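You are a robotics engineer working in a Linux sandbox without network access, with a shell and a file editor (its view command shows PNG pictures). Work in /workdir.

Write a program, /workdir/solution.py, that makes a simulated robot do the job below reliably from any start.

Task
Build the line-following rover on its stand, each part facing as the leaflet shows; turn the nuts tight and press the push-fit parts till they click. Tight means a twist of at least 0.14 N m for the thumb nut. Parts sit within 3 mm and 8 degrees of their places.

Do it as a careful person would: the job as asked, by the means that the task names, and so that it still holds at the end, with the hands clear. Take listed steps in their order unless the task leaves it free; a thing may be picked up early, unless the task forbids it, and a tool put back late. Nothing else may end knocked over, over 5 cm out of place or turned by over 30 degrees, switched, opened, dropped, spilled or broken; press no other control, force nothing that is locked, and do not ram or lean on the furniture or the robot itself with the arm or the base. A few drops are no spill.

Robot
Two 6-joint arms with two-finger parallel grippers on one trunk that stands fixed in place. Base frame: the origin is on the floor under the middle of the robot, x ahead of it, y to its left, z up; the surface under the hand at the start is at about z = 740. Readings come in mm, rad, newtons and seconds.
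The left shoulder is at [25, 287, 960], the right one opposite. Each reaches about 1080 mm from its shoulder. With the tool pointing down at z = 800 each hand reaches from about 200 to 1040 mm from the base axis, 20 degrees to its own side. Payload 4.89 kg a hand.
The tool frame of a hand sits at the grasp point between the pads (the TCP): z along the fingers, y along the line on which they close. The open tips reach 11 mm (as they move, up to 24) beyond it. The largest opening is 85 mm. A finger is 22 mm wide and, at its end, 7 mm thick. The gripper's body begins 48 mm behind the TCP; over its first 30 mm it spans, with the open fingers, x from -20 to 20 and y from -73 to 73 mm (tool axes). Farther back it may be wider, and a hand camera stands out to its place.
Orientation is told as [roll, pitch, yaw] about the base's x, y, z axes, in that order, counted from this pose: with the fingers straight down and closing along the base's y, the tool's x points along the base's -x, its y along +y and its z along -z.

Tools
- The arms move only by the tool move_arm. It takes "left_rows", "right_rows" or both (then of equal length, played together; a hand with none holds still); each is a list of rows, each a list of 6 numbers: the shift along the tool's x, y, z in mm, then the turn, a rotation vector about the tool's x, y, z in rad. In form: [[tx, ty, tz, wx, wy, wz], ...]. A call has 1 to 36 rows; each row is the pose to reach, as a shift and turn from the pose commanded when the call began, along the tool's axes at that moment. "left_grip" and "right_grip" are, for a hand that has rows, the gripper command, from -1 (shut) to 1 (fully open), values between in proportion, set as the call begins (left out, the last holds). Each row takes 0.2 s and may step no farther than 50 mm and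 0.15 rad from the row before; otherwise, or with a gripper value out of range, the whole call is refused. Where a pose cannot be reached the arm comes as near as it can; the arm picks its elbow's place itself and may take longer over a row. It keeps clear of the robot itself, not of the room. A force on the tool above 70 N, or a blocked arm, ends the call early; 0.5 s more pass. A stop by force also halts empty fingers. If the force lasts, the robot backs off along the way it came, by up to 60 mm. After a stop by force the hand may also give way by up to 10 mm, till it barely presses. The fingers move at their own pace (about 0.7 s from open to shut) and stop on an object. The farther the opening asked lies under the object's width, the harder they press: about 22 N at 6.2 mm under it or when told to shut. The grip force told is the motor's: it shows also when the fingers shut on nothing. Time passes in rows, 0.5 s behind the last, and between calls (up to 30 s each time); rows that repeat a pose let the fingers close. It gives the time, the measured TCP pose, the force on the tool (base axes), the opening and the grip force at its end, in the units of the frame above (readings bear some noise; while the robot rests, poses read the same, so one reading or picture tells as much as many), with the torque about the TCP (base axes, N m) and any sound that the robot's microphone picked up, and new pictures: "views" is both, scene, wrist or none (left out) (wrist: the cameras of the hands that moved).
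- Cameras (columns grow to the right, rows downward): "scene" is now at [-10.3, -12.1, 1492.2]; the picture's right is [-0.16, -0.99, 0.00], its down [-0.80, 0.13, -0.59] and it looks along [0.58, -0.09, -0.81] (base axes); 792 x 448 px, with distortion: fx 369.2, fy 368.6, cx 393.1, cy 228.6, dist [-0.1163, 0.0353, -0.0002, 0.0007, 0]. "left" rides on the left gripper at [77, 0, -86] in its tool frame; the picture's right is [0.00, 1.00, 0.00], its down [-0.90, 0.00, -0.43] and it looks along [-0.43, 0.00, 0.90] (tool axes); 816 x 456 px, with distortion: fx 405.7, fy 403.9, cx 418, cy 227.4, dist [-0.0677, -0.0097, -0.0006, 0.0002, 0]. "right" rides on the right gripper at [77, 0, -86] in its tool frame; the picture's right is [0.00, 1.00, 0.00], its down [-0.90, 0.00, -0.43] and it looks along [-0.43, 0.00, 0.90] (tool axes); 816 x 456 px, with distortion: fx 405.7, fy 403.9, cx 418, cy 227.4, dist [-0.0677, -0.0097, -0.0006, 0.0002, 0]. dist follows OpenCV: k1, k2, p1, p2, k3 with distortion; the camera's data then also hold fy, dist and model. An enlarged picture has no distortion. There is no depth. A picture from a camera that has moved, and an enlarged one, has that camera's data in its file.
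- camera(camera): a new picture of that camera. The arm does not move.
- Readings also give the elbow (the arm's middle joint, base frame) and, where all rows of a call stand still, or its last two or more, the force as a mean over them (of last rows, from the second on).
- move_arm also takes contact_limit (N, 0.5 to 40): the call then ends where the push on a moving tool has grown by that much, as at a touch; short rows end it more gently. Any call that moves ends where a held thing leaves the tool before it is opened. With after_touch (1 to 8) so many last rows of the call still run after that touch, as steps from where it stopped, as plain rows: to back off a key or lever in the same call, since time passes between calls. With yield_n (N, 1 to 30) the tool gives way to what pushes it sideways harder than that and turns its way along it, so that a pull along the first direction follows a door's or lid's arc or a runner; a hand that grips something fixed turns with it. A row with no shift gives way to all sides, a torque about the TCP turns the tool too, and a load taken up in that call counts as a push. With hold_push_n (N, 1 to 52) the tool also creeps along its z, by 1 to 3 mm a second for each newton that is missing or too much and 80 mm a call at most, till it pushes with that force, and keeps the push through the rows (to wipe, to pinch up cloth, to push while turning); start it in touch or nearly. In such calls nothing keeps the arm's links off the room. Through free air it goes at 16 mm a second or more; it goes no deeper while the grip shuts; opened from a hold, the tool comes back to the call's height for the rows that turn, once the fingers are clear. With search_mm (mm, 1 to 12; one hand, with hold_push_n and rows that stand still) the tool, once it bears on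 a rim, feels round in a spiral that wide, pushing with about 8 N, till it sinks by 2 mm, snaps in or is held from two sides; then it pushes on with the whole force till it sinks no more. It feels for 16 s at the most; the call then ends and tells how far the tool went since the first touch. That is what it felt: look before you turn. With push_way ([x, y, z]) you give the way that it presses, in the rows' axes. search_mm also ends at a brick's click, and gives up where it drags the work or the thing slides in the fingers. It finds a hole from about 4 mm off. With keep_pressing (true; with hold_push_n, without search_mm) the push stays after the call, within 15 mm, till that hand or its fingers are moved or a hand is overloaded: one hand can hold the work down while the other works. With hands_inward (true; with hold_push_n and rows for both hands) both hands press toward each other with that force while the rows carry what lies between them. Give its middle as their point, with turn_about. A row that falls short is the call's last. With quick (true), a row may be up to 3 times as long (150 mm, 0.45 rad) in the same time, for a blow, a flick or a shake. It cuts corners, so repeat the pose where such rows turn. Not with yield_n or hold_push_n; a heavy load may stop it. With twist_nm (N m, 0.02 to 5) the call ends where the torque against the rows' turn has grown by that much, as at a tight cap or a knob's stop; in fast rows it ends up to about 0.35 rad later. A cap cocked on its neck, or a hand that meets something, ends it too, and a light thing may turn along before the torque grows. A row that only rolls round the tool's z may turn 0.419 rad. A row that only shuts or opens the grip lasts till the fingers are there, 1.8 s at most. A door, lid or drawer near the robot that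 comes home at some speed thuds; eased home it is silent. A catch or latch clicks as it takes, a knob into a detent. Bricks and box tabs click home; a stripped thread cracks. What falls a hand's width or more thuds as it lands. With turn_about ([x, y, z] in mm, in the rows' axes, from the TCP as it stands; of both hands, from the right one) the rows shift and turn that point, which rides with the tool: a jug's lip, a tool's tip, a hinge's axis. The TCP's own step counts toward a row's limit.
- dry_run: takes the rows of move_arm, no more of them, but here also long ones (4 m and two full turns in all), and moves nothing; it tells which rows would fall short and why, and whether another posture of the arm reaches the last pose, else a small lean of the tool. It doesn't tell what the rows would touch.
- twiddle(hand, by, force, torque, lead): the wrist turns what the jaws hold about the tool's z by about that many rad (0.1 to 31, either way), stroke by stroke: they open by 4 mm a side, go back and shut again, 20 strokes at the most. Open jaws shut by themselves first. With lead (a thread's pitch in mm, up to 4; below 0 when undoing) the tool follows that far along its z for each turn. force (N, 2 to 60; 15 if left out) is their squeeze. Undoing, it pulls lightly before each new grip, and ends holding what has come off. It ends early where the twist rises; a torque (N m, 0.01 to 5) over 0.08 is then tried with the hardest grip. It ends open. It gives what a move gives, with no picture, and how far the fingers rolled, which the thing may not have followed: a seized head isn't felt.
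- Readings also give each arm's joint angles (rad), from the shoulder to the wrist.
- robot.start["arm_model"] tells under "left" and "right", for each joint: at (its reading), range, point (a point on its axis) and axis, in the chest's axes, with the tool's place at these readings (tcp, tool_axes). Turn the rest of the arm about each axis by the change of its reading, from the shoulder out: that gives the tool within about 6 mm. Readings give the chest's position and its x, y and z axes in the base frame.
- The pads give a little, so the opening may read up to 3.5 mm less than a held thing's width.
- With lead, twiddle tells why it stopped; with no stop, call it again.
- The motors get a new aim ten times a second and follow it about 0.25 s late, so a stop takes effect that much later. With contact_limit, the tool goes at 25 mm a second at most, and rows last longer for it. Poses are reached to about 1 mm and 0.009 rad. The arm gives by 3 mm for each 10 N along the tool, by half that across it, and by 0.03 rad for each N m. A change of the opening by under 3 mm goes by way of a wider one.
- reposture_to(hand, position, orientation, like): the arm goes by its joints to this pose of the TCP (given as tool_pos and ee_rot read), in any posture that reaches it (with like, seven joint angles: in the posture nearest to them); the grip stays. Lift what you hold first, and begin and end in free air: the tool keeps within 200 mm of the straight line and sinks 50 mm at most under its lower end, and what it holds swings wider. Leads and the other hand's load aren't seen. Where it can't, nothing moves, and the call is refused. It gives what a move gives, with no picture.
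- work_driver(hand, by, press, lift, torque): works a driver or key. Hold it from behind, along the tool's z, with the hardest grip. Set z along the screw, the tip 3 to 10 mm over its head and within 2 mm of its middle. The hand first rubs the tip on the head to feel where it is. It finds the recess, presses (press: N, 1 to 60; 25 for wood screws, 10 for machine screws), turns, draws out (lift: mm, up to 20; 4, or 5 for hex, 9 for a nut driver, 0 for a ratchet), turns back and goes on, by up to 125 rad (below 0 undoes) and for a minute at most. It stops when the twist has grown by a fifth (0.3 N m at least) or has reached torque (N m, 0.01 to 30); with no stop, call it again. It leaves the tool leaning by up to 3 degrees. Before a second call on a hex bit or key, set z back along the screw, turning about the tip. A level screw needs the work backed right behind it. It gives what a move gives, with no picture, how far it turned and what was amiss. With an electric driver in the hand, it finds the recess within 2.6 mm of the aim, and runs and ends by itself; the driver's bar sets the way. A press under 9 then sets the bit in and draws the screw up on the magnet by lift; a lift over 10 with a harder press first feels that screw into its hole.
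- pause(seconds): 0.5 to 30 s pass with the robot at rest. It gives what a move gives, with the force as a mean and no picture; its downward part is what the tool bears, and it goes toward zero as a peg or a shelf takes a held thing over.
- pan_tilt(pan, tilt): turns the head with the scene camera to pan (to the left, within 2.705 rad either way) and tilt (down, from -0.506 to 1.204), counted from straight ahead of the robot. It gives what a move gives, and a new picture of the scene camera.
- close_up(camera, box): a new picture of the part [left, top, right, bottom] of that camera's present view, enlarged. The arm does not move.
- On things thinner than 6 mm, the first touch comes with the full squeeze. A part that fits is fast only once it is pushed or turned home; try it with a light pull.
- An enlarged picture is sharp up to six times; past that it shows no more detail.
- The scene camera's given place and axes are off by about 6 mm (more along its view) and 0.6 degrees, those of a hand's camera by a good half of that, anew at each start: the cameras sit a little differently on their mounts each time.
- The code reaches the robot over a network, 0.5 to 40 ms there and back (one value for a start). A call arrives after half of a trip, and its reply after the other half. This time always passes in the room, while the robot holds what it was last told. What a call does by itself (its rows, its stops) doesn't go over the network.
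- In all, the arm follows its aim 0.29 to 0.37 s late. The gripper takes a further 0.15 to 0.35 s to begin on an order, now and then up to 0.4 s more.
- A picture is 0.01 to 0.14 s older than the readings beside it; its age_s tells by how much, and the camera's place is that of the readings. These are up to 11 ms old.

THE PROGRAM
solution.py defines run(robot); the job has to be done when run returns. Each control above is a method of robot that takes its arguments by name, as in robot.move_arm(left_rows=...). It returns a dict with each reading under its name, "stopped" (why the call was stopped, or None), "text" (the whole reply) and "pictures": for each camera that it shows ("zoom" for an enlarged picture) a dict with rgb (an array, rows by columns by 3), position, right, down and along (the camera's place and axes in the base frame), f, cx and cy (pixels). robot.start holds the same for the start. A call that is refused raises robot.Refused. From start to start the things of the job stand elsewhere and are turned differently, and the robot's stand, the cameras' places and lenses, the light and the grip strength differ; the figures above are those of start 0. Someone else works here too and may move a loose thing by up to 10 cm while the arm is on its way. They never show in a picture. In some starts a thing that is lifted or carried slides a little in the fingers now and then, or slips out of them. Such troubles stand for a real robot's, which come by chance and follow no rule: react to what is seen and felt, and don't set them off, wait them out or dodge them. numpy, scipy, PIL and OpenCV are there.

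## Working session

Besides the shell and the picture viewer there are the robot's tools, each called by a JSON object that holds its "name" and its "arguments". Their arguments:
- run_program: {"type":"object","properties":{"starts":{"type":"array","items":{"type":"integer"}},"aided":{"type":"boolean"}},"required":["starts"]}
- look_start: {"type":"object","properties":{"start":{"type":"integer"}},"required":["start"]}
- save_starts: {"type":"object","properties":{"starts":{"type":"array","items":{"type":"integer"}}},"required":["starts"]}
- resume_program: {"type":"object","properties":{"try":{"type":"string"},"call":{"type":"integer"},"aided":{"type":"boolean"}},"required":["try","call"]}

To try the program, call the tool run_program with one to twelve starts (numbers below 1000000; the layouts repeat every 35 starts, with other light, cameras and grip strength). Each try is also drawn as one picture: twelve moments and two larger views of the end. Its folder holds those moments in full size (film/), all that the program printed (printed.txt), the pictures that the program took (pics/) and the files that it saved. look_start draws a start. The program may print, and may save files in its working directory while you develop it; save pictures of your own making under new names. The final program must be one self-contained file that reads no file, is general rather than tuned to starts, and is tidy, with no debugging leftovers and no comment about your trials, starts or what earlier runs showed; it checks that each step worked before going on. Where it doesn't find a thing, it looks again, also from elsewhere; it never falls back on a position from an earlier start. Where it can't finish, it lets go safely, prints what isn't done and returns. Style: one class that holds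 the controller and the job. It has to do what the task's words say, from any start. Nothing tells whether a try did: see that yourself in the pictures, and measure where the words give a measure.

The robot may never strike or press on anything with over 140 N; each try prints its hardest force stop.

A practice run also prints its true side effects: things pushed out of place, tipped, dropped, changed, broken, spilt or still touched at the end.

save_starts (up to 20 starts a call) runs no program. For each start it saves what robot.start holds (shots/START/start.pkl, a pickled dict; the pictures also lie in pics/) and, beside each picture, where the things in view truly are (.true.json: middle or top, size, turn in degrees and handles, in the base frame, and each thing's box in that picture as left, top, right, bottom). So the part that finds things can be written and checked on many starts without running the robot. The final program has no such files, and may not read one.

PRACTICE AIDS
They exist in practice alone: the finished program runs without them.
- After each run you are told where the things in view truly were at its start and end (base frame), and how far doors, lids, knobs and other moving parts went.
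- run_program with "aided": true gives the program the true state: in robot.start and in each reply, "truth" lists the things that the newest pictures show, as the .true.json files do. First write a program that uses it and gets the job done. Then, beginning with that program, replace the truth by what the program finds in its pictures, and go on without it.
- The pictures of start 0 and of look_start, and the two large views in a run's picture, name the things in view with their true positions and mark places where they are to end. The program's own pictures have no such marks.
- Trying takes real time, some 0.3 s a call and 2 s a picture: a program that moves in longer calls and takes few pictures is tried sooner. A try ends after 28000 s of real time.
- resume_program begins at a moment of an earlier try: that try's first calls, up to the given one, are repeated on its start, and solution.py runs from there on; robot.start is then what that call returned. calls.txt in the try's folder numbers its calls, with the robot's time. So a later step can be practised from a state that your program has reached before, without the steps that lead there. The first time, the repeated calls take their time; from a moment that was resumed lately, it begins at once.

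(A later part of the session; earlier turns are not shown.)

```bash
cd /workdir && sed -n 431,870p src/f_job.py
```

```text
            return np.inf
        stance = posture(hand, tool)
        failures = sum(h == hand and (gap(p, tool) < np.array([65, 0.2])).all() for h, p in self.mishaps)
        return (3 * (1 - room / 4) ** 2 + max(1 - stance.spare / 70, 0) + max(abs(stance.roll) - 2.2, 0)
                + 0.001 * np.hypot(*(tool[:2, 3] - (60, SIDE[hand] * 420))) + 2 * failures)

    def plan(self, part, things, goals, way_in=(0, 0, 0), play=4.5):
        """The best way to take a loose part from among some things and bring it to one of its goals, or None.

        `goals` gives for a grip the (cost, pose) pairs of where the part may go.
        """
        if part.kind.name not in self.grips:
            self.grips[part.kind.name] = grips(part.kind)
        places, points, options = np.array(look_alikes(part.kind, part.pose)), self.obstacles(things), []
        for grip in self.grips[part.kind.name]:
            tools = places @ grip.tool
            costs = 1.5 * lean_of(tools) ** 2 + 2 * slope_of(tools)
            takes = [(costs[i] + more, (places[i], min(grip.width + spread, OPEN)))
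                     for i in np.nonzero((lean_of(tools) < 1.1) & (slope_of(tools) < 0.55))[0]
                     for spread, more in ((13, 0), (7, 0.6), (4, 1.8))]
            ends = takes and goals(grip)
            if ends:
                least = sum(min(cost for cost, _ in pairs) for pairs in (takes, ends))
                options += [(grip.cost + least, Record(hand=hand, grip=grip, takes=takes, ends=ends, least=least))
                            for hand in SIDE]

        def extra(plan):
            hand, grip = plan.hand, plan.grip
            cost, take = cheapest(plan.takes, lambda take: self.hardship(
                hand, take[0] @ grip.tool, (grip.width, take[1]), points))
            if take is None:
                return np.inf
            plan.place, plan.opening = take
            more, plan.goal = cheapest(plan.ends, lambda goal: self.hardship(
                hand, goal @ grip.tool, (grip.width, grip.width + play), points, way_in))
            return cost + more - plan.least

        return cheapest(options, extra, patience=60)[1]

    def plan_seating(self, part, step, things):
        """The best way to carry a part straight to its seat, or None."""
        base = self.bases[step.on].pose
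        seats = base @ np.array(look_alikes(step.kind, step.pose))

        def goals(grip):
            tools = seats @ grip.tool
            outward = (unit((tools - self.chassis)[:, :3, 3] * (1, 1, 0)) * tools[:, :3, 0]).sum(1)
            costs = 3 * lean_of(tools) + 0.15 * (1 + outward)
            return [(costs[i], seats[i]) for i in np.nonzero((lean_of(tools) < step.kind.lean) & (slope_of(tools) < 0.05))[0]]

        return self.plan(part, things, goals, base[:3, :3] @ step.way * (step.kind.engage + 6))

    def free_spots(self, part, avoid):
        """Level places with room for a part and the fingers; first the roomy ones that both hands reach well."""
        grid = self.relief(self.known(part), apply(self.chassis, (10, 0, 0)), (200, 400))
        tops = grid[..., 2].astype(np.float32)

        def disc(radius):
            return cv2.getStructuringElement(cv2.MORPH_ELLIPSE, (2 * int(radius / 6) + 1,) * 2)

        cramped, found = np.clip(cv2.dilate(tops, disc(95)) - tops - 12, 0, 20), []
        reach = np.hypot(grid[..., 0] - 60, np.abs(grid[..., 1]) + 420)
        for margin in (30, 15):
            room = disc(size_of(part.body) + margin)
            level = (cv2.dilate(tops, room) - cv2.erode(tops, room) < 2) & (tops < self.table + 10)
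            level[:len(room) // 2] = False
            costs = reach + 10 * (30 - margin) + 12 * cramped
            found += [(cost, place) for cost, place in zip(costs[level], grid[level])
                      if all(np.hypot(*(place - other)[:2]) > 90 for other in avoid)]
        kept = []
        for _, place in sorted(found, key=lambda pair: pair[0]):
            if len(kept) < 8 and all(np.linalg.norm(place - other) > 60 for other in kept):
                kept.append(place)
        return kept

    def plan_relay(self, part, things, avoid):
        """The best way to put a part down in a free place, as nearly upright as can be, or None."""
        stands = [pose(place + 3 * Z, turn(Z * yaw)) for place in self.free_spots(part, avoid)
                  for yaw in (0, np.pi / 2, -np.pi / 2, np.pi)]
        rests = []
        for up in part.kind.rests:
            axes = between(up, Z)
            upset, height = np.arccos(up[2]), lowest(part.body, axes)
            rests += [(6 * upset + 0.03 * height, place) for place in look_alikes(part.kind, pose(height * Z, axes), np.pi / 4)]

        def goals(grip):
            fit = [(cost + lean_of(tool) ** 2, place) for cost, place in rests
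                   if slope_of(tool := place @ grip.tool) < 0.05 and lean_of(tool) < 0.95]
            return [(cost + 0.06 * rank, stand @ place) for cost, place in sorted(fit, key=lambda pair: pair[0])[:2]
                    for rank, stand in enumerate(stands)]

        return self.plan(part, things, goals, play=10)

    def plan_prod(self, step, things):
        """The best hand and pose for pressing on a part in its seat with the shut finger tips, or None."""
        way, place, points = self.way(step), self.seat_of(step), self.obstacles(things)
        spot = place[:3, 3] + way * (step.kind.body.skin @ (way @ place[:3, :3])).min()
        options = []
        for hand, yaw, lean in itertools.product(SIDE, np.arange(8) * np.pi / 4, (0, 0.3, -0.3)):
            axes = self.chassis[:3, :3] @ downward(yaw, lean)
            ahead, across, along = way @ axes
            if along > 0.25 and abs(across) < 0.05:
                contact = np.array([11 * np.sign(ahead) * (lean != 0), 0, tip(0)])
                options.append((abs(lean), (hand, pose(spot - axes @ contact, axes))))
        return cheapest(options, lambda option: self.hardship(
            option[0], shifted(option[1], -3 * way), (0, 0), points, way * 12))[1]

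    def in_the_way(self, part, hand, tool, way_in, opening, load=None):
        """The other loose parts that a hand, or its load, would touch at a tool pose or before it."""
        return [t for t in self.loose if t is not part and any(
            clearance(hand, p, opening, self.obstacles([t]), -np.inf, load, 4) < 0.7
            for p in (tool, shifted(tool, -way_in)))]

    # ------------------------------------------------------------ handling

    def holding(self, hand):
        return self.load is not None and abs(self.width(hand) - self.load.grip.width + 0.8) < 3

    def dropped(self, hand):
        return self.load is not None and not self.holding(hand)

    def grasp(self, part, plan):
        """Closes the fingers on a part as planned. False if it has been moved, or if the fingers don't get it."""
        hand, grip = plan.hand, plan.grip
        self.use(hand)
        if not self.travel(hand, plan.place @ grip.tool @ pose(-55 * Z), plan.opening):
            return False
        view = self.look(hand, part.pose[:3, 3], 1.2 * size_of(part.body) + 10, self.screens(part))
        place = refine(part.body, plan.place, part.views[-2:] + [view], (1.5, 0.8))[0]
        fit = rate(part.body, place, [view], 0.6)
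        if fit.share < 0.6 * FOUND and fit.amount > 30:
            return False
        goal = nearest_alike(part.kind, place, plan.place) @ grip.tool
        down = self.move(hand, goal @ pose(-32 * Z)) and self.move(hand, goal, stride=8, contact_limit=5)
        if (down and self.home_in(hand, goal, 0.8)) or gap(self.tool(hand), goal)[0] < 2:
            self.stay(hand, 1, 0)
            held = inverse(self.tool(hand)) @ goal @ inverse(grip.tool)
            held[1, 3] = inverse(grip.tool)[1, 3]
            self.load = Record(kind=part.kind, body=part.body, grip=grip, pose=held)
            if self.holding(hand):
                self.forget(part)
                return True
            self.load = None
            self.stay(hand, 1, plan.opening)
        self.mishaps.append((hand, goal))
        self.back_off(hand)
        return False

    def lift(self, hand, way=Z):
        self.move(hand, shifted(self.tool(hand), 25 * way), stride=10, contact_limit=12)

    def let_go(self, hand, play):
        """Opens the fingers a little and draws the hand back. Gives the part, now loose, where it was last felt."""
        part, width = thing(self.load.kind, self.tool(hand) @ self.load.pose), self.load.grip.width
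        self.load, self.last_seen[part.kind.name] = None, part.pose[:3, 3]
        self.loose.append(part)
        self.stay(hand, 1, min(width + play, OPEN))
        self.back_off(hand)
        return part

    def lose(self, hand):
        """Takes note that the part has slipped out of the fingers."""
        self.last_seen[self.load.kind.name] = apply(self.tool(hand), self.load.pose[:3, 3])
        self.load = None
        self.back_off(hand, 25)

    def put_down(self, hand, place):
        """Sets the held part down at a pose, or failing that, right below where it is."""
        goal = place @ inverse(self.load.pose)
        if self.holding(hand) and self.travel(hand, shifted(goal, 20 * Z)):
            self.move(hand, shifted(goal, -4 * Z), stride=3, contact_limit=3)
        elif self.holding(hand):
            self.move(hand, shifted(self.tool(hand), (self.table - self.tool(hand)[2, 3]) * Z), stride=5, contact_limit=3)
        if self.holding(hand):
            self.let_go(hand, 10)
        else:
            self.lose(hand)

    def put_aside(self, hand):
        """Sets the held part down in a free place, turned as it is."""
        part = thing(self.load.kind, self.tool(hand) @ self.load.pose)
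        axes, points = part.pose[:3, :3], self.obstacles()
        places = [pose(spot + Z * lowest(part.body, axes), axes) for spot in self.free_spots(part, ())]
        self.put_down(hand, min(places, default=part.pose, key=lambda place: self.hardship(
            hand, shifted(place, 3 * Z) @ inverse(self.load.pose), (self.width(hand), self.width(hand) + 10), points)))

    def aim(self, hand, step, place):
        """Finds the held part and its base in one view. Gives the tool's pose for the part's place on that base."""
        load, base = self.load, self.bases[step.on]
        view = self.look(hand, apply(self.tool(hand), load.pose[:3, 3]), max(45, 0.8 * size_of(load.body)),
                         [t for t in self.bases.values() if t is not base])
        belief = stiffness((0.6, 0.15, 0.6), (0.01, 0.03, 0.01), view.tool[:3, :3])
        fit = rate(load.body, refine(load.body, view.tool @ load.pose, [view], (2, 1.2, 0.7), belief)[0], [view])
        belief = stiffness((8, 0.15, 8), (0.01, 0.3, 0.01), view.tool[:3, :3])
        slid = rate(load.body, refine(load.body, view.tool @ load.pose, [view], (9, 5, 2.5, 1.2, 0.7), belief)[0], [view])
        if slid.total > fit.total + 0.1 * fit.amount:
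            fit = slid
        load.pose = inverse(view.tool) @ nearest_alike(load.kind, fit.pose, view.tool @ load.pose)
        self.track(base, [view], thing(load.kind, fit.pose))
        return base.pose @ place @ inverse(load.pose)

    def short(self, hand, step):
        """How far the held part is felt to be from home."""
        return (self.seat_of(step) - self.tool(hand) @ self.load.pose)[:3, 3] @ self.way(step)

    def insert(self, hand, step, goal):
        """Feels the held part past its seat's rim, the tool's pose at home being `goal`. False if it won't go in."""
        part, way, owed = step.kind, self.way(step), self.owed
        inside = part.engage - (5.5 if part is WHEEL else 2)
        for peck in range(10):
            aside = turn(way * 2.4 * peck) @ np.cross(way, X) * 0.45 * np.sqrt(peck)
            if self.short(hand, step) < part.engage + 1:
                self.nudge(hand, way * (self.short(hand, step) - part.engage - 2))
            self.home_in(hand, shifted(goal, aside - way * (part.engage + 2)), 0.35)
            self.advance(hand, way, self.short(hand, step) - inside + 1.5, 5.5)
            if self.dropped(hand):
                break
            if self.owed < owed or self.short(hand, step) < inside:
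                return True
        return False

    def tighten(self, hand, step):
        """Turns the held nut, which sits on its stud, until the twist says that it is tight."""
        nut = apply(self.tool(hand), self.load.pose[:3, 3])
        place = np.r_[nut[:2], self.seat_of(step)[2, 3] + 0.7 + tip(self.load.grip.width)]
        self.stay(hand, 1, self.load.grip.width + 8)
        for _ in range(6):
            axes = self.tool(hand)[:3, :3]
            self.home_in(hand, pose(place, between(axes[:, 2], -Z) @ axes), 0.5)
            self.state = self.robot.twiddle(hand=hand, by=25, lead=0.05, torque=TIGHT)
            self.listen()
            if 'torque asked for' in self.state['text']:
                self.owed -= 1
                break

    def seat(self, hand, step, place):
        """Takes the held part to its seat, given on its base, and puts it in. True if it is then fast there."""
        part, base = step.kind, self.bases[step.on]
        for attempt in range(3):
            hover = shifted(base.pose @ place @ inverse(self.load.pose), -self.way(step) * (part.engage + 8))
            arrived = self.move(hand, hover, stride=8) if attempt else self.travel(hand, hover)
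            if not arrived or self.dropped(hand):
                break
            if self.insert(hand, step, self.aim(hand, step, place)):
                return self.finish(hand, step)
            if self.dropped(hand):
                break
        if self.holding(hand):
            self.mishaps.append((hand, hover))
            self.move(hand, shifted(self.tool(hand), -10 * self.way(step)), stride=5)
            self.put_aside(hand)
        else:
            self.lose(hand)
        return False

    def finish(self, hand, step):
        """Takes the held part, which is past its seat's rim, home and lets it go. True if it is then fast there.

        A wheel is let go just short of home and prodded, for in a firm grip it would lever its motor out.
        """
        part, way = step.kind, self.way(step)
        if part.push and self.owed > 0:
            self.advance(hand, way, self.short(hand, step) + (-3 if part is WHEEL else 6), part.push)
        elif not part.push:
            self.advance(hand, way, self.short(hand, step) + 2, 5 if part is NUT else 8)
        if part is NUT and self.holding(hand):
            self.tighten(hand, step)
        part = self.let_go(hand, 10 if part is NUT else 4.5)
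        self.stay(hand, 1, OPEN)
        return self.secure(part, step, [self.look(hand, part.pose[:3, 3], 1.2 * size_of(part.body) + 20,
                                                  self.bases.values())])

    def prod(self, step, part):
        """Presses the part of a step home with the shut finger tips."""
        plan, way = self.plan_prod(step, self.known(part)), self.way(step)
        if plan:
            hand, before = plan[0], shifted(plan[1], -15 * way)
            self.use(hand)
            self.stay(hand, 1, 0)
            if self.travel(hand, before):
                self.advance(hand, way, 21, step.kind.push)
                self.move(hand, before, stride=10)
                self.back_off(hand)

    def secure(self, part, step, views):
        """Checks that a part is fast and sits true in its seat, pressing home what lacks its click. True if so."""
        base, middle = self.bases[step.on], self.seat_of(step)[:3, 3]
        fitted = [s for s in STEPS[:len(STEPS) - len(self.to_do) + 1] if s.kind.push]
        fitted.sort(key=lambda s: (s.kind is WHEEL, np.linalg.norm(self.seat_of(s)[:3, 3] - middle)))
        for pressed in range(3):
            self.track(base, views, part)
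            sight = between(Z, middle - views[0].eye)
            belief = stiffness((2, 2, 0.15 if len(views) < 2 else 2), 0.05, sight)
            fit = rate(part.body, refine(part.body, self.seat_of(step), views, (3, 1.5, 0.8), belief)[0], views)
            shift, angle = difference(part.kind, fit.pose, self.seat_of(step))
            there = fit.share > FOUND / 2
            if there and shift < 2.4 and angle < 0.11 and (self.owed <= 0 or (pressed > 1 and part.kind.push)):
                return self.accept(part, step, fit.pose)
            if pressed == 2 or not (self.popped or (part.kind.push and (there or self.owed <= 0 or not pressed))):
                break
            for other in fitted if self.popped else [step]:
                if self.owed > 0:
                    self.prod(other, part)
            views = []
            for _ in range(2):
                self.look_anew(self.hand_for(middle), middle, 1.2 * size_of(part.body) + 20, views, without=part)
        return part.kind.push > 0 and self.owed <= 0 and self.accept(part, step, self.seat_of(step))

    def accept(self, part, step, place):
        """Counts a part to the rover."""
        self.forget(part)
        if step.kind is DECK:
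            self.bases['deck'] = thing(DECK, pose(place[:3, 3], between(place[:3, 2], Z) @ place[:3, :3]))
        else:
            base = self.bases[step.on]
            base.body = shape(base.body.solids + moved(part.body.solids, step.pose), base.body.spacing)
        return True

    def relay(self, part, avoid):
        """Moves a loose part to a free place. False if no hand can take it."""
        plan = self.plan_relay(part, self.known(part), avoid)
        if plan and self.grasp(part, plan):
            self.lift(plan.hand)
            self.put_down(plan.hand, shifted(plan.goal, -3 * Z))
        return plan is not None

    # ------------------------------------------------------------ building

    def seat_of(self, step):
        return self.bases[step.on].pose @ step.pose

    def way(self, step):
        return self.bases[step.on].pose[:3, :3] @ step.way

    def entered(self, part, step):
        """Whether a part is in its seat at least part of the way."""
        offset, way = (self.seat_of(step) - part.pose)[:3, 3], self.way(step)
        return (np.linalg.norm(np.cross(offset, way)) < 4 and offset @ way < max(step.kind.engage - 1, 4)
                and difference(part.kind, part.pose, self.seat_of(step))[1] < 0.3)

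    def make_way(self, part, step, plan):
        """Moves what keeps a part from going straight to its seat: a thing in the way, or the part itself.

        The plan, if any, takes no heed of loose things. False if nothing needs to be moved.
        """
        at_seat, at_part = [], sorted(self.loose, key=lambda t: gap(t.pose, part.pose)[0])[1:3]
        if plan:
            hand, grip, way = plan.hand, plan.grip, self.way(step)
            at_part = self.in_the_way(part, hand, plan.place @ grip.tool, 0 * Z, (grip.width, plan.opening))
            at_seat = self.in_the_way(part, hand, plan.goal @ grip.tool, way * (step.kind.engage + 6),
                                      (grip.width, grip.width + 4.5), thing(part.kind, inverse(grip.tool)))
            if part.kind is WHEEL and (prod := self.plan_prod(step, self.fixed())):
                at_seat += self.in_the_way(part, *prod, 20 * way, (0, 10))
            if not at_seat + at_part:
                return False
        for other in at_seat + [part] + at_part:
            if other is not part and not self.locate(other):
                self.forget(other)
                return True
            if self.relay(other, [self.seat_of(step)[:3, 3], part.pose[:3, 3]]):
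                return True
        raise RuntimeError(f'no hand finds a way to take the {part.kind.name}')

    def work_on(self, part, step):
        """Brings a part that has just been located nearer to being fitted. True once it is."""
        entered = self.entered(part, step)
        if entered and self.secure(part, step, part.views):
            return True
        plan = self.plan_seating(part, step, self.known(part)) or self.plan_seating(part, step, self.fixed())
        if self.make_way(part, step, plan) or not self.grasp(part, plan):
            return False
        if entered and not part.kind.push:
            self.advance(plan.hand, self.way(step), 4, 5)
            if self.short(plan.hand, step) < step.kind.engage - 2:
                return self.finish(plan.hand, step)
        self.owed = int(step.kind.push > 0 or step.kind is NUT)
        self.lift(plan.hand, -self.way(step) if entered else Z)
        return self.seat(plan.hand, step, inverse(self.bases[step.on].pose) @ plan.goal)

    def do(self, step):
        """Does one step of the leaflet, starting afresh whenever something goes amiss."""
        name = step.kind.name
        self.owed, self.popped = int(step.kind.push > 0 or step.kind is NUT), False
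        self.mishaps, self.phantoms = [], []
        for _ in range(ATTEMPTS):
            last = self.last_seen.pop(name, None)
            near = self.seat_of(step)[:3, 3] if last is None else last
            choice = sorted((np.linalg.norm(t.pose[:3, 3] - near), i) for i, t in enumerate(self.loose)
                            if t.kind is step.kind)
            if not choice or (last is not None and choice[0][0] > 25):
                self.hunt(step.kind, last)
                if not self.phantoms and all(t.kind is not step.kind for t in self.loose):
                    return False
                self.phantoms = []
                continue
            part = self.loose[choice[0][1]]
            found = self.locate(part)
            self.last_seen[name] = part.pose[:3, 3]
            if not found:
                self.forget(part)
                self.phantoms.append(part)
            elif self.work_on(part, step):
                del self.last_seen[name]
                return True
        return False

    def withdraw(self):
        """Sets down what a hand may still hold and takes both hands clear."""
        for hand in SIDE:
            if self.holding(hand):
                self.put_aside(hand)
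        self.load = None
        for hand in SIDE:
            self.park(hand)

    def build(self):
        try:
            self.survey()
            while self.to_do and self.do(self.to_do[0]):
                self.to_do.pop(0)
        except (RuntimeError, self.robot.Refused) as error:
            print('Stopped:', error)
        try:
            self.withdraw()
        except (RuntimeError, self.robot.Refused) as error:
            print('The hands are not clear:', error)
        print('Not done: ' + ', '.join(step.kind.name for step in self.to_do) if self.to_do else 'The rover is built.')


def run(robot):
    RoverBuilder(robot).build()
```

```bash
cd /workdir && cat dev/tail_log.py && cat dev/build.py && cat dev/tr.py
```

```text
import pickle,time,traceback,os,json
_RESUME=None; _UNTIL=99; _SKIP=True; _LIMIT=9000; ATTEMPTS=7
np.set_printoptions(precision=2,suppress=True,linewidth=200)
_B=RoverBuilder; _LOG=[]; _T0=time.time(); _OUT=open('trace.txt','w'); _N=[0]; _CPU={}
def _say(*a): print(f'[{time.time()-_T0:4.0f}s c{_N[0]}]',*a,file=_OUT,flush=True)
def _brief(T): return f"{T[:3,3].round(1)} z{T[:3,2].round(2)} x{T[:3,0].round(2)}"
def _tw(a,b): return (twist_between(a,b)*[1,1,1,57.3,57.3,57.3]).round(2)
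def _wrap(name,after=None,before=None):
    f=getattr(_B,name)
    def g(self,*a,**k):
        pre=before(self,*a,**k) if before else None
        t=time.process_time(); r=f(self,*a,**k); _CPU[name]=_CPU.get(name,0)+time.process_time()-t
        if after: after(self,r,pre,*a,**k)
        return r
    setattr(_B,name,g)
def _extra(st): return [l for l in st['text'].split('\n') if not l.startswith(('left','right','chest','head','time'))]
_wrap('picture',lambda s,r,p,*a: setattr(s,'_pic',{**r[0],'rgb':cv2.imencode('.jpg',r[0]['rgb'],[1,97,cv2.IMWRITE_JPEG_SAMPLING_FACTOR,cv2.IMWRITE_JPEG_SAMPLING_FACTOR_444])[1]}))
def _look(s,v,p,hand,point,radius,screens=()):
    v.n=len(_LOG); _LOG.append(dict(hand=hand,tool=v.tool,width=s.width(hand),pic=s._pic,point=np.array(point),radius=radius,call=_N[0],load=s.load and (s.load.kind.name,s.load.pose.copy()),step=len(STEPS)-len(s.to_do)))
_wrap('look',_look)
_CREEP=[None]
def _d(s,hand):
    g=getattr(s,'_goal',None); return (s.tool(hand)-g)[:3,3].round(1) if g is not None else s.tool(hand)[:3,3]
def _play(s,r,p,hand,poses,opening=None,**o):
    x=[('touch' if 'as was asked' in l else l[:130]) for l in _extra(s.state)]
    if _CREEP[0] is not None:
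        way=_CREEP[0][0]; _CREEP[0].append(f"{-_d(s,hand)@way:.1f}:{s.resistance(hand,way):.0f}"+''.join('!'+l.replace('heard: ','') for l in x))
    elif x: _say('   .',o,'d',_d(s,hand),'F',s.state[hand+'_wrist_force'],'w',s.width(hand),x)
def _adv0(s,hand,way,length,most): _CREEP[0]=[way]; return _d(s,hand)
def _adv(s,r,p,hand,way,length,most):
    _say('   adv',most,p,' '.join(_CREEP[0][1:]),_d(s,hand),'F',s.state[hand+'_wrist_force'],'w',s.width(hand)); _CREEP[0]=None
_wrap('advance',_adv,_adv0)
_wrap('play',_play)
_wrap('travel',lambda s,r,p,hand,goal,*a,**k: r or _say('  TRAVEL FAILED',hand,_brief(goal),'from',_brief(s.tool(hand))))
_wrap('go_and_look',lambda s,r,p,hand,pt,*a,**k: r or _say('  NO LOOK',hand,pt))
def _surv(s,r,p):
    _say('chassis',_brief(s.chassis),[(h,_tw(HAND_CAMERA,s.mounts[h])) for h in SIDE],'missing',{x.kind.name:s.missing(x.kind) for x in STEPS if s.missing(x.kind)>0},'weak',[(t.kind.name,round(t.share,2)) for t in s.loose if t.share<0.35]); s._survey=[(t.kind.name,t.pose.copy()) for t in s.known()]
_wrap('survey',_surv)
_wrap('find_parts'); _wrap('calibrate'); _wrap('find_furniture'); _wrap('sweep')
def _loc(s,r,p,part):
    vs=getattr(part,'views',[]); f=rate(part.body,part.pose,vs)
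    _say(' locate',part.kind.name,r,_brief(part.pose),'moved',np.round(difference(part.kind,p,part.pose),2),'views',[v.n for v in vs],'share',round(f.share,2))
    _LOG[-1].setdefault('notes',[]).append(('locate',part.kind.name,part.pose.copy(),[v.n for v in vs],r))
_wrap('locate',_loc,lambda s,part: part.pose.copy())
_wrap('hunt',lambda s,r,p,part,near: _say(' HUNT',part.name,near,[_brief(t.pose) for t in s.loose if t.kind is part]))
def _plan(name):
    def f(s,r,p,part,*a,**k):
        if not r: return _say(' '+name,'NONE')
        t=r.place@r.grip.tool; g=r.goal@r.grip.tool
        _say(' '+name,r.hand,'w',r.grip.width,'open',r.opening,'cost',round(r.grip.cost,1),'take z',t[:3,2].round(2),'goal',_brief(g),'spare',round(posture(r.hand,t).spare))
    return f
_wrap('plan_seating',_plan('plan')); _wrap('plan_relay',_plan('RELAY'))
_wrap('grasp',lambda s,r,p,part,plan: _say(' take' if r else ' TAKE FAILED','w',s.width(plan.hand),r and _tw(inverse(plan.grip.tool),s.load.pose),'view',len(_LOG)-1))
def _aim(s,r,p,hand,step,place):
    s._goal=r; _say(' aim held',_tw(p[0],s.load.pose),'base',_tw(p[1],s.bases[step.on].pose),'view',len(_LOG)-1)
    _LOG[-1].setdefault('notes',[]).append(('aim',s.load.kind.name,s.load.pose.copy(),s.bases[step.on].pose.copy()))
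_wrap('aim',_aim,lambda s,hand,step,place:(s.load.pose.copy(),s.bases[step.on].pose.copy()))
def _ins(s,r,p,hand,step,goal): r or _say(' INSERT FAILED')
_wrap('insert',_ins)
_wrap('tighten',lambda s,r,p,hand,*a: _say(' tighten owed',s.owed,_d(s,hand)))
_wrap('let_go',lambda s,r,p,*a: setattr(s,'_goal',None))
_wrap('put_down',lambda s,r,p,*a: _say(' put down',s.last_seen))
_wrap('lose',lambda s,r,p,*a: _say(' LOST',s.last_seen))
_rate=rate; _FIT=[None]
def rate(*a,**k):
    _FIT[0]=_rate(*a,**k); return _FIT[0]
def _trk(s,r,p,base,views,part): s._moved=_tw(p,base.pose)
_wrap('track',_trk,lambda s,base,*a: base.pose.copy())
def _sec(s,r,p,part,step,views):
    f=_FIT[0]; seat=s.bases[step.on].pose@step.pose
    _LOG[-1].setdefault('notes',[]).append(('seated',step.kind.name,s.bases[step.on].pose.copy(),f.pose.copy()))
    _say(' seated' if r else ' NOT SEATED','view',len(_LOG)-1,_tw(seat,nearest_alike(part.kind,f.pose,seat)),'share',round(f.share,2),'owed',s.owed,'base',s._moved)
_wrap('secure',_sec)
def _prod(s,r,p,step,things):
    if r: s._goal=r[1]
    _say(' PROD',step.kind.name,r and (r[0],_brief(r[1])),'share',round(_FIT[0].share,2))
_wrap('plan_prod',_prod)
_wrap('in_the_way',lambda s,r,p,*a: r and _say(' IN THE WAY',[(t.kind.name,t.pose[:3,3].round()) for t in r]))
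_KINDS={k.name:k for k in [RED_MOTOR,BLUE_MOTOR,WHEEL,CELL,SENSOR,SPACER,DECK,NUT,CONTROLLER,SONAR,MAST,CHASSIS,STAND,DECK_REST,LEAFLET]}
_KINDS.update({'b1':BOARDS[1],'b-1':BOARDS[-1]}); _NAME={id(k):n for n,k in _KINDS.items()}
_STATES={}
def _pack(t): return (_NAME[id(t.kind)],t.pose.tolist())
def _do(s,step):
    n=len(STEPS)-len(s.to_do); _say('==',n,step.kind.name)
    _STATES[n]=dict(lens={k:[p['f'],p['cx'],p['cy'],p['rgb'].shape] for k,p in s.robot.start['pictures'].items()},call=_N[0],n=n,table=s.table,mounts={h:m.tolist() for h,m in s.mounts.items()},bases={k:_pack(t) for k,t in s.bases.items()},furniture=[_pack(t) for t in s.furniture],loose=[_pack(t) for t in s.loose])
    json.dump(_STATES,open('states.json','w'))
_wrap('do',None,_do)
def _restore(s,S):
    up=lambda p: thing(_KINDS[p[0]],np.array(p[1]))
    s.table=S['table']; s.mounts={h:np.array(m) for h,m in S['mounts'].items()}; s.bases={k:up(p) for k,p in S['bases'].items()}
    s.furniture=[up(p) for p in S['furniture']]; s.loose=[up(p) for p in S['loose']]; s.to_do=list(STEPS[S['n']:]); _N[0]=S['call']
    for st in STEPS[:S['n']]:
        if st.kind is not DECK:
            base=s.bases[st.on]; base.body=shape(base.body.solids+moved(st.kind.body.solids,st.pose),base.body.spacing)
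    s.to_do_all=s.to_do
class _Count:
    def __init__(s,r): s._r=r
    def __getattr__(s,n):
        v=getattr(s._r,n)
        if n=='start' and _RESUME: return {**v,'pictures':{k:dict(f=f,cx=cx,cy=cy,rgb=np.zeros(sh,np.uint8)) for k,(f,cx,cy,sh) in _RESUME['lens'].items()}}
        if n in('start','Refused'): return v
        def f(*a,**k):
            _N[0]+=1; r=v(*a,**k)
            if n=='twiddle': _say('   twiddle',r[k['hand']+'_tool_pos'],_extra(r))
            return r
        return f
def _dump(b): pickle.dump(dict(log=_LOG,mounts=b.mounts,table=b.table,things=getattr(b,'_survey',[(t.kind.name,t.pose) for t in b.known()])),open('log.pkl','wb'))
def run(robot):
    b=_B(_Count(robot))
    if _RESUME:
        _restore(b,_RESUME); b.survey=lambda: None
        if 'left_tool_pos' not in b.state: b.state=robot.pause(seconds=0.5)
    _real_do=b.do
    def _dev_do(step):
        if len(STEPS)-len(b.to_do)>=_UNTIL or time.time()-_T0>_LIMIT: return False
        try: ok=_real_do(step)
        except RuntimeError as e:
            if not _SKIP: raise
            _say('ERROR',e); ok=False
        if not ok: _say('STEP FAILED'); print('failed',len(STEPS)-len(b.to_do),step.kind.name)
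        _dump(b)
        return ok or (_SKIP and step.kind is not DECK)
    b.do=_dev_do
    try: b.build()
    except Exception: traceback.print_exc(); traceback.print_exc(file=_OUT)
    _say('cpu',{k:round(v) for k,v in _CPU.items() if v>2})
    _dump(b)
    print('real',round(time.time()-_T0),'s;',{w:n for w in('FAILED','NOT SEATED','HUNT','LOST','pop','thud','RELAY','PROD','ERROR','Traceback') if (n:=open('trace.txt').read().count(w))})
"""build.py [log [RUN STEP [UNTIL]] | devfile ...]: writes solution.py from src plus optional dev tails"""
import glob,sys,json
src=''.join(open(f).read() for f in sorted(glob.glob('/workdir/src/[a-z]_*.py')))
a=sys.argv[1:]
if a[:1]==['log']:
    src+='\n\n'+open('/workdir/dev/tail_log.py').read()
    if len(a)==2: src+=f'\n_UNTIL={a[1]}\n'
    if len(a)>2:
        run=glob.glob(f'/workdir/runs/{a[1]}*')[0]; S=json.load(open(run+'/states.json'))[a[2]]
        src+=f'\n_RESUME={S!r}\n'; print('resume',run.split('/')[-1],'call',S['call'])
        if len(a)>3: src+=f'_UNTIL={a[3]}\n'
else:
    for f in a: src+='\n\n'+open(f).read()
compile(src,'solution.py','exec'); open('/workdir/solution.py','w').write(src); print(src.count('\n'),'lines')
"""tr.py RUN [first [last]] : compact trace of the steps that were not smooth"""
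import sys,glob,re
for d in sorted(glob.glob(f'/workdir/runs/{sys.argv[1]}*')):
    txt=open(d+'/trace.txt').read(); parts=re.split(r'(?m)^(?=\[[^\]]*\] == )',txt); print('#####',d.split('/')[-1],re.sub(r'array|\s+',' ',parts[0])[-90:].strip())
    sel=list(map(int,sys.argv[2:]))
    for p in parts[1:]:
        n=int(p.split('== ')[1].split()[0]); L=p.strip().split('\n'); t=[int(x) for x in re.findall(r'\[ *(\d+)s',p)]
        flags={w:c for w in('FAILED','NOT SEATED','HUNT','LOST','pop','thud','RELAY','ERROR','Traceback','IN THE WAY','NO LOOK','False','adv 5.5','adv 2.5','twiddle') if (c:=p.count(w))>(w.startswith('adv'))}
        if not sel:
            if flags: print(f' {n} {L[0].split(" ",3)[-1].split("== ")[-1]} {t[-1]-t[0]}s',flags)
        elif sel[0]<=n<=sel[-1]:
            for l in L: print(re.sub(r'\s+',' ',re.sub(r' x\[[^\]]*\]|array|\.0+(?=\D)| F \[[^\]]*\]','',l))[:210])
```

```bash
cd /workdir && python dev/tr.py 021_start3 13 | cut -c1-260 | head -120
```

```text
##### 021_start3 0.14, 0.18])), ('right',  ([ 2.41, 2.21, -1.24, 0.02, -0.19, -0.02]))] missing {} weak []
[ 969s c540] == 13 thumb nut
[ 977s c545] locate thumb nut True [589.8 12.8 754.7] z[0.04 0.03 1. ] moved [0.47 0.05] views [102, 103] share 0.56
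[ 979s c545] plan left w 21 open 34 cost 0 take z [-0.04 -0.03 -1. ] goal [681.6 186.4 843.3] z[-0. 0. -1.08] spare 254
[ 989s c555] take w 20.4 [-0.23 0. -0.16 -0.07 -0.07 -0.18] view 104
[ 994s c557] . {} d [602.2 33.2 875.2] w 0 ['stopped in row 18 (left hand): the held thing left the tool; the commanded pose is now the measured one']
[ 994s c557] TRAVEL FAILED left [681.3 192.6 875.9] z[ 0. -0. -1.27] from [602.2 33.2 875.2] z[-0.03 -0.01 -1. ]
[ 995s c558] LOST {'thumb nut': ([601.68, 33.18, 849.94])}
[1007s c565] HUNT thumb nut [601.68 33.18 849.94] ['[ 547.4 -176.8 746.3] z[ 0.09 -0.09 0.99]', '[834.9 16.7 743.8] z[-0.25 -0.09 0.96]', '[ 626.9 -248.1 749.7] z[ 0.06 -1. 0.06]', '[641.2 -13.1 755.1] z[ 0.02 
[1022s c572] locate thumb nut True [641.2 -13.4 753.8] z[-0. 0.02 1. ] moved [1.25 0.06] views [108, 109] share 0.66
[1024s c572] plan left w 21 open 34 cost 0 take z [ 0. -0.02 -1. ] goal [681.6 186.4 843.3] z[-0. 0. -1.08] spare 205
[1039s c584] take w 20.4 [ 0.67 0. -0.13 0. -0.16 0.15] view 110
[1044s c587] aim held [-0.35 -0.07 -0.66 -0.1 0.36 -0. ] base [ 1.61 -1.3 0.28 0.06 -0.1 0.83] view 111
[1054s c593] adv 5.5 [ 0. -0.7 17.2] -40.2:1!touch [ 0.2 -0.6 -31.7] w 20.4
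[1054s c593] adv 5 [ 0.2 -0.6 -31.7] [ 0.2 -0.6 -31.7] w 20.4
[1058s c598] twiddle [681.7, 197.4, 848.4] ['fingers rolled: 0', 'strokes: 0', 'stopped: the jaws are shut, and hold nothing']
[1059s c599] twiddle [681.7, 197.4, 848.4] ['fingers rolled: 0', 'strokes: 0', 'stopped: the jaws are shut, and hold nothing']
[1060s c600] twiddle [681.7, 197.4, 848.4] ['fingers rolled: 0', 'strokes: 0', 'stopped: the jaws are shut, and hold nothing']
[1061s c601] twiddle [681.7, 197.4, 848.4] ['fingers rolled: 0', 'strokes: 0', 'stopped: the jaws are shut, and hold nothing']
[1062s c602] twiddle [681.7, 197.4, 848.4] ['fingers rolled: 0', 'strokes: 0', 'stopped: the jaws are shut, and hold nothing']
[1063s c603] twiddle [681.7, 197.4, 848.4] ['fingers rolled: 0', 'strokes: 0', 'stopped: the jaws are shut, and hold nothing']
[1063s c603] tighten owed 1 [ 0.4 -0.7 -20.5]
[1066s c607] NOT SEATED view 112 [-0.55 1.12 0.49 0.31 -1.07 -0. ] share -0.28 owed 1 base [ 0.66 0.54 0.03 0.03 -0.01 1.78]
[1088s c614] locate thumb nut False [684.8 182.7 778.5] z[ 0.06 0.96 -0.27] moved [47.59 1.84] views [113, 114, 115] share -0.22
[1109s c621] HUNT thumb nut [684.78 182.66 778.54] ['[ 547.4 -176.8 746.3] z[ 0.09 -0.09 0.99]', '[834.9 16.7 743.8] z[-0.25 -0.09 0.96]', '[ 626.9 -248.1 749.7] z[ 0.06 -1. 0.06]', '[681.4 316.4 753.8] z[ 0.01
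[1127s c628] locate thumb nut True [681.6 316.3 754.1] z[-0.01 0.02 -1. ] moved [0.35 0.04] views [119, 120, 121] share 0.53
[1127s c628] plan NONE
[1127s c628] plan NONE
[1143s c628] RELAY left w 21 open 34 cost 0 take z [-0.01 0.02 -1. ] goal [613.7 -56. 777.9] z[-0. 0. -1.] spare 296
[1154s c636] take w 20.3 [ 0.7 0. 0.1 -0.18 -0.07 -0.08] view 122
[1162s c639] . {'contact_limit': 3} d [615.7 -55.3 778.1] w 20.3 ['touch']
[1163s c641] put down {'thumb nut': ([614.93, -55.41, 756.18])}
[1183s c651] locate thumb nut True [614.9 -55.1 753.5] z[ 0. 0.04 -1. ] moved [2.66 0.04] views [123, 124, 125] share 0.48
[1183s c651] plan NONE
[1183s c651] plan NONE
[1203s c651] RELAY right w 21 open 34 cost 0 take z [ 0. 0.04 -1. ] goal [ 643.7 -200. 777.9] z[-0. 0. -1.] spare 270
[1216s c661] take w 20.4 [-0.04 0. -0.17 0.19 -0.03 0.08] view 126
[1223s c664] . {'contact_limit': 3} d [ 644.1 -198.4 775.3] w 20.4 ['touch']
[1225s c666] put down {'thumb nut': ([ 644.03, -198.36, 753.65])}
[1225s c666] STEP FAILED
```

```bash
cd /workdir && python dev/tr.py 021_start7 2 3 | cut -c1-230 | head -60; python dev/tr.py 021_start0 2 3 | cut -c1-230 | head -40; python dev/tr.py 021_start3 2 3 | cut -c1-230 | head -40
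```

```text
##### 021_start7 0.16, 0.05])), ('right',  ([ 1.17, -1.86, -1.48, -0. , 0.34, -0.15]))] missing {} weak []
[ 357s c139] == 2 wheel
[ 368s c146] locate wheel True [690.2 145.8 775.5] z[0.11 0.01 0.99] moved [0.76 3.1 ] views [40, 41] share 0.59
[ 369s c146] plan left w 56 open 69 cost 0 take z [ 0. -0.01 -1. ] goal [763.1 64.2 797.4] z[ 0. -0. -1.] spare 241
[ 369s c146] PROD wheel ('left', '[763. 87.9 803.7] z[ 0. -0.3 -0.96]') share 0.59
[ 376s c153] take w 55.2 [-0.36 0. 0.59 0.12 0.04 -0.16] view 42
[ 380s c156] aim held [-0.12 -0.19 0.07 0. 0.31 0.06] base [ 0.54 -0.16 -0.01 -0.06 0. 0.12] view 43
[ 392s c168] adv 5.5 [-0.9 14.2 -0.1] 9.6:0!touch 9.3:2 9.3:2 9.3:3 9.1:5 6.8:3!pop 7.8:0 [-0.6 7.8 1.1] w 55.2
[ 398s c175] adv 5.5 [-0.8 14.5 0.2] 6.9:0 [-0.2 6.9 -1.5] w 55.2
[ 400s c176] adv 8 [-0.2 6.9 -1.5] 3.3:-0 [0.1 3.3 0.9] w 55.2
[ 404s c180] PROD red motor ('left', '[752.9 31.6 819.4] z[ 0. -0. -1.]') share -0.22
[ 410s c186] adv 22 [ 2. -1.8 15. ] -0.4:2!touch -0.2:3 -1.3:3!snap -1.3:0 [ 1.9 -1.1 -1.3] w 0.1
[ 411s c188] PROD blue motor ('right', '[752.2 -54.4 819.7] z[ 0. -0. -1.]') share -0.22
[ 434s c209] adv 22 [-0.9 1.5 15.5] -1.5:1!touch -1.5:2 -1.5:5 -1.6:6 -1.6:8 -1.6:10 -1.8:13 -1.8:14 -2:17 -2.2:19 -2.3:21 -2.9:23 -1.9:13 -1.6:7 -1.6:4 -1.6:3 [-0.3 0.1 -1.6] w 0.0
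[ 435s c211] PROD wheel ('left', '[765.3 85.3 803.8] z[-0. -0.3 -0.95]') share -0.22
[ 443s c216] adv 8 [ 2.1 12. -1.1] -6.1:0 [ 0.4 -6.1 0.9] w 0.1
[ 451s c223] PROD red motor ('left', '[753.2 31. 818.4] z[ 0. -0. -1.]') share -0.31
[ 469s c241] adv 22 [ 0.9 -2.8 13.7] -0.2:1!touch -0.2:3 -0.2:4 -0.3:6 -0.3:8 -0.3:10 -0.3:12 -0.4:14 -0.4:17 -0.4:19 -0.4:21 -0.5:22 -0.4:14 -0.3:6 -0.2:3 -0.3:3 [ 0.1 -0.9 -0.3] w 0.0
[ 471s c243] PROD blue motor ('right', '[751.6 -54.9 818.7] z[ 0. -0. -1.]') share -0.31
[ 493s c264] adv 22 [-0.9 -0.8 14.9] -0.5:-0!touch -0.6:2 -0.6:3 -0.6:4 -0.7:6 -0.7:8 -0.7:10 -0.9:14 -1.1:16 -1.2:17 -1.3:17 -1.4:21 -1.6:23 -0.8:12 -0.7:9 -0.7:5 -0.6:3 [ 1.3 -0.2 -0.6] w 0.1
[ 495s c266] PROD wheel ('left', '[766.1 84.7 802.8] z[-0. -0.3 -0.95]') share -0.31
[ 504s c271] adv 8 [ 2.9 17. 1.4] -5.3:-0 [-0.3 -5.3 -0.5] w 0.0
[ 512s c278] NOT SEATED view 48 [ 1.06 -0.33 -1.2 0.64 -0.02 -4.88] share -0.31 owed 1 base [-0.02 0.26 0.04 0.04 -0.09 -0.01]
[ 520s c283] locate wheel True [763.3 74.7 751.8] z[ 0.14 -0.98 0.12] moved [34.43 1.68] views [49, 50] share 0.82
[ 541s c283] plan NONE
[ 559s c283] plan NONE
[ 609s c283] RELAY right w 56 open 69 cost 0.4 take z [ 0.01 -0.12 -0.99] goal [ 687.4 -272.8 773.4] z[ 0. -0. -1.] spare 50
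[ 633s c296] take w 54.8 [-0.73 0. 0.54 0.14 -0.33 0.01] view 51
[ 644s c300] . {'contact_limit': 3} d [ -78.6 -355.9 -31.9] w 54.8 ['touch']
[ 646s c302] put down {'wheel': ([ 687.57, -271.79, 756.83])}
[ 655s c307] locate wheel True [ 687.8 -272. 756.8] z[ 0.12 -0.99 -0. ] moved [0.34 0. ] views [52, 53] share 0.78
[ 679s c307] plan NONE
[ 695s c307] plan NONE
[ 745s c307] RELAY right w 56 open 69 cost 0.4 take z [ 0. 0. -1.] goal [ 807.4 -212.8 765.6] z[ 0. -0. -1.] spare 284
[ 763s c316] take w 55.9 [-0.24 0. -0.19 0. -0.08 -0.04] view 54
[ 770s c319] . {'contact_limit': 3} d [ 807.3 -213.1 762.6] w 55.9 ['touch']
[ 771s c321] put down {'wheel': ([ 807.25, -213.31, 749.27])}
[ 779s c326] locate wheel True [ 807.6 -213.3 749.1] z[ 0.12 -0.99 0. ] moved [0.39 0.01] views [55, 56] share 0.83
[ 798s c326] plan NONE
[ 811s c326] plan NONE
[ 845s c326] RELAY right w 56 open 69 cost 0.4 take z [ 0. -0. -1.] goal [ 687.4 -272.8 773.4] z[ 0. -0. -1.] spare 152
[ 861s c332] take w 55.3 [ 0.09 0. 0.29 0.27 0.06 -0.12] view 57
[ 868s c335] . {'contact_limit': 3} d [ 685.6 -273.4 771.2] w 55.3 ['touch']
[ 869s c337] put down {'wheel': ([ 685.67, -273.35, 757.39])}
[ 878s c342] locate wheel True [ 685.8 -273.4 756.8] z[ 0.2 -0.98 0. ] moved [0.63 0. ] views [58, 59] share 0.77
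[ 905s c342] plan NONE
[ 924s c342] plan NONE
[ 973s c342] RELAY right w 56 open 69 cost 0.4 take z [ 0. -0. -1.] goal [ 807.4 -212.8 765.6] z[ 0. -0. -1.] spare 287
[ 989s c349] take w 55.5 [ 0.04 0. -0.26 -0.02 -0. -0.09] view 60
[ 995s c352] . {'contact_limit': 3} d [ 806.1 -213.3 762.2] w 55.5 ['touch']
[ 996s c354] put down {'wheel': ([ 806.05, -213.24, 748.94])}
[1004s c359] locate wheel True [ 806.2 -213.2 748.8] z[ 0.18 -0.98 0. ] moved [0.17 0.01] views [61, 62] share 0.82
[1027s c359] plan NONE
[1041s c359] plan NONE
[1082s c359] RELAY right w 56 open 69 cost 0.4 take z [ 0. -0. -1.] goal [ 687.4 -272.8 773.4] z[ 0. -0. -1.] spare 154
[1097s c365] take w 55.9 [ 0.38 0. -0.02 0.08 -0.01 -0.11] view 63
[1103s c368] . {'contact_limit': 3} d [ 687.4 -272.6 770.2] w 55.9 ['touch']
[1104s c370] put down {'wheel': ([ 687.47, -272.22, 756.69])}
[1112s c375] locate wheel True [ 687.5 -272.3 757.1] z[ 0.11 -0.99 -0. ] moved [0.45 0. ] views [64, 65] share 0.79
[1138s c375] plan NONE
##### 021_start0 .39, -0.21, -0.32, -0.15, 0.14, 0.02]))] missing {} weak [('thumb nut', np.float64(0.3))]
[ 411s c168] == 2 wheel
[ 422s c174] locate wheel True [590. 146.2 775.4] z[-0.06 -0. 1. ] moved [0.5 3.1] views [46, 47] share 0.56
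[ 423s c174] plan left w 56 open 69 cost 0 take z [-0. 0. -1.] goal [664.3 62.2 797.2] z[-0. 0. -1.] spare 286
[ 423s c174] PROD wheel ('left', '[664.3 85.9 803.6] z[-0. -0.3 -0.96]') share 0.56
[ 428s c179] take w 54.8 [-0.24 0. -0.21 -0.11 0. 0.09] view 48
[ 433s c182] aim held [ 0.05 -0.05 -0.11 -0. 0.31 0.02] base [ 0.26 0.15 0.1 -0.06 -0.03 -0.06] view 49
[ 439s c188] adv 5.5 [-0.7 14.6 0.4] 4.8:2 [-0.3 4.8 0. ] w 54.8
[ 442s c192] adv 8 [-0.3 4.8 0. ] 4.6:0 3.5:0 3.6:0 2.7:-0 [-0.7 2.7 -0.4] w 54.8
[ 445s c196] PROD wheel ('left', '[664.3 86.3 803.1] z[-0. -0.3 -0.95]') share 0.73
[ 449s c199] adv 8 [-0. 14.5 -0.1] 0.6:-1!snap!touch [-0. 0.6 0.2] w 0.2
[ 457s c206] seated view 52 [ 0.01 0.51 0.29 0.46 -0. 0.34] share 0.72 owed 0 base [-0.09 0.32 -0.38 0.13 -0.03 -0.47]
[ 457s c206] == 3 wheel
[ 467s c212] locate wheel True [ 589.9 -166.2 775.7] z[-0.09 0.01 1. ] moved [0.59 0.04] views [53, 54] share 0.61
[ 468s c212] plan right w 56 open 69 cost 0 take z [ 0. -0.01 -1. ] goal [664. -84.2 797. ] z[-0. -0. -1.] spare 277
[ 468s c212] PROD wheel ('right', '[ 663.8 -107.9 803.3] z[ 0. 0.29 -0.96]') share 0.61
[ 474s c218] take w 54.7 [-0.1 0. -0.09 0.11 0.2 -0.14] view 55
[ 479s c221] aim held [-0.22 -0.16 0.34 0. 0.25 0.02] base [-0.35 -0.38 0.14 0.03 -0.04 0.17] view 56
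[ 486s c227] adv 5.5 [ 0.3 -15.2 0.8] 5.1:1 [ 0.2 -5.1 -0.2] w 54.7
[ 487s c228] adv 8 [ 0.2 -5.1 -0.2] 2.9:-0 [-0. -2.9 -0.1] w 54.7
[ 491s c232] PROD wheel ('right', '[ 663.8 -106.4 803.4] z[-0. 0.3 -0.96]') share 0.15
[ 498s c236] adv 8 [ -0.1 -15.7 -0. ] 0.3:0!snap!touch [ 0.8 -0.3 0.4] w 0.0
[ 507s c243] seated view 59 [-0. -0.49 0.13 -0.31 -0. 0.01] share 0.76 owed 0 base [ 0.22 -0.07 -0.26 0.04 0.08 0.41]
##### 021_start3 0.14, 0.18])), ('right',  ([ 2.41, 2.21, -1.24, 0.02, -0.19, -0.02]))] missing {} weak []
[ 340s c131] == 2 wheel
[ 348s c135] locate wheel True [740. 296.8 775.8] z[-0.09 -0.04 0.99] moved [0.59 3.13] views [40, 41] share 0.69
[ 349s c135] plan left w 56 open 69 cost 0 take z [-0. 0.04 -1. ] goal [813.3 213.3 797.3] z[-0. -0. -1.] spare 233
[ 349s c135] PROD wheel ('left', '[813.3 237. 803.7] z[-0. -0.3 -0.96]') share 0.69
[ 357s c144] take w 54.6 [ 0.27 0. -0.12 0.1 -0.06 -0.22] view 42
[ 361s c147] aim held [-0.1 -0.11 0.33 0. 0.61 0.08] base [ 0.52 -0.09 0.05 -0. -0. -0.01] view 43
[ 367s c153] adv 5.5 [-0.3 15. 0.3] 5.7:0 [ 0.1 5.7 -0.2] w 54.6
[ 369s c154] adv 8 [ 0.1 5.7 -0.2] 2.6:0 [ 0.4 2.6 -0.4] w 54.6
[ 372s c158] PROD wheel ('left', '[813.6 236.7 803.5] z[-0. -0.3 -0.95]') share 0.73
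[ 378s c163] adv 8 [ 1.2 13.9 -0.4] 0.2:2!touch -0.3:2 -1.1:2!snap [ 0.3 -1.1 -0. ] w 0.2
[ 386s c170] seated view 46 [ 0.22 0.55 0.27 0.72 -0.01 -0.12] share 0.73 owed 0 base [ 0.04 -0.58 -0.72 -0.03 -0.01 -0.65]
[ 386s c170] == 3 wheel
[ 397s c176] locate wheel True [739.8 -16.3 775.2] z[-0.45 0.01 0.89] moved [0.75 0.02] views [47, 48] share 0.65
[ 398s c176] plan left w 56 open 69 cost 0 take z [ 0. -0.01 -1. ] goal [813.1 65.2 796.9] z[-0. -0. -1.] spare 117
[ 398s c176] PROD wheel ('right', '[812.9 41.5 803.3] z[ 0. 0.29 -0.96]') share 0.65
[ 409s c185] take w 54.8 [-0.19 0. -0.02 -0.29 0.07 0.04] view 49
[ 414s c188] aim held [ 0.07 -0.09 -0.37 -0. 0.38 -0.06] base [ 0.18 0.21 0.28 0.02 -0.09 -0.22] view 50
[ 427s c199] adv 5.5 [ -0.5 -14.5 0.1] 8.5:-0!touch 8.5:2 8.4:2 8.4:2 6.4:1 6.5:0 5.6:1 [ 0.2 -5.6 0.6] w 54.8
[ 428s c200] adv 8 [ 0.2 -5.6 0.6] 3.4:0 [ 0.3 -3.4 0.6] w 54.8
[ 431s c204] PROD wheel ('right', '[813.3 44.1 803.8] z[ 0. 0.3 -0.96]') share -0.01
[ 439s c210] adv 8 [ -1.8 -13.2 1.2] 0.2:0!snap!touch [ 0.7 -0.2 0.7] w 0.1
[ 451s c219] seated view 53 [-0.07 -0.48 0.21 -0.34 -0. 0.23] share 0.76 owed 0 base [ 0.54 -0.13 -0.26 -0.03 0.1 0.3 ]
```

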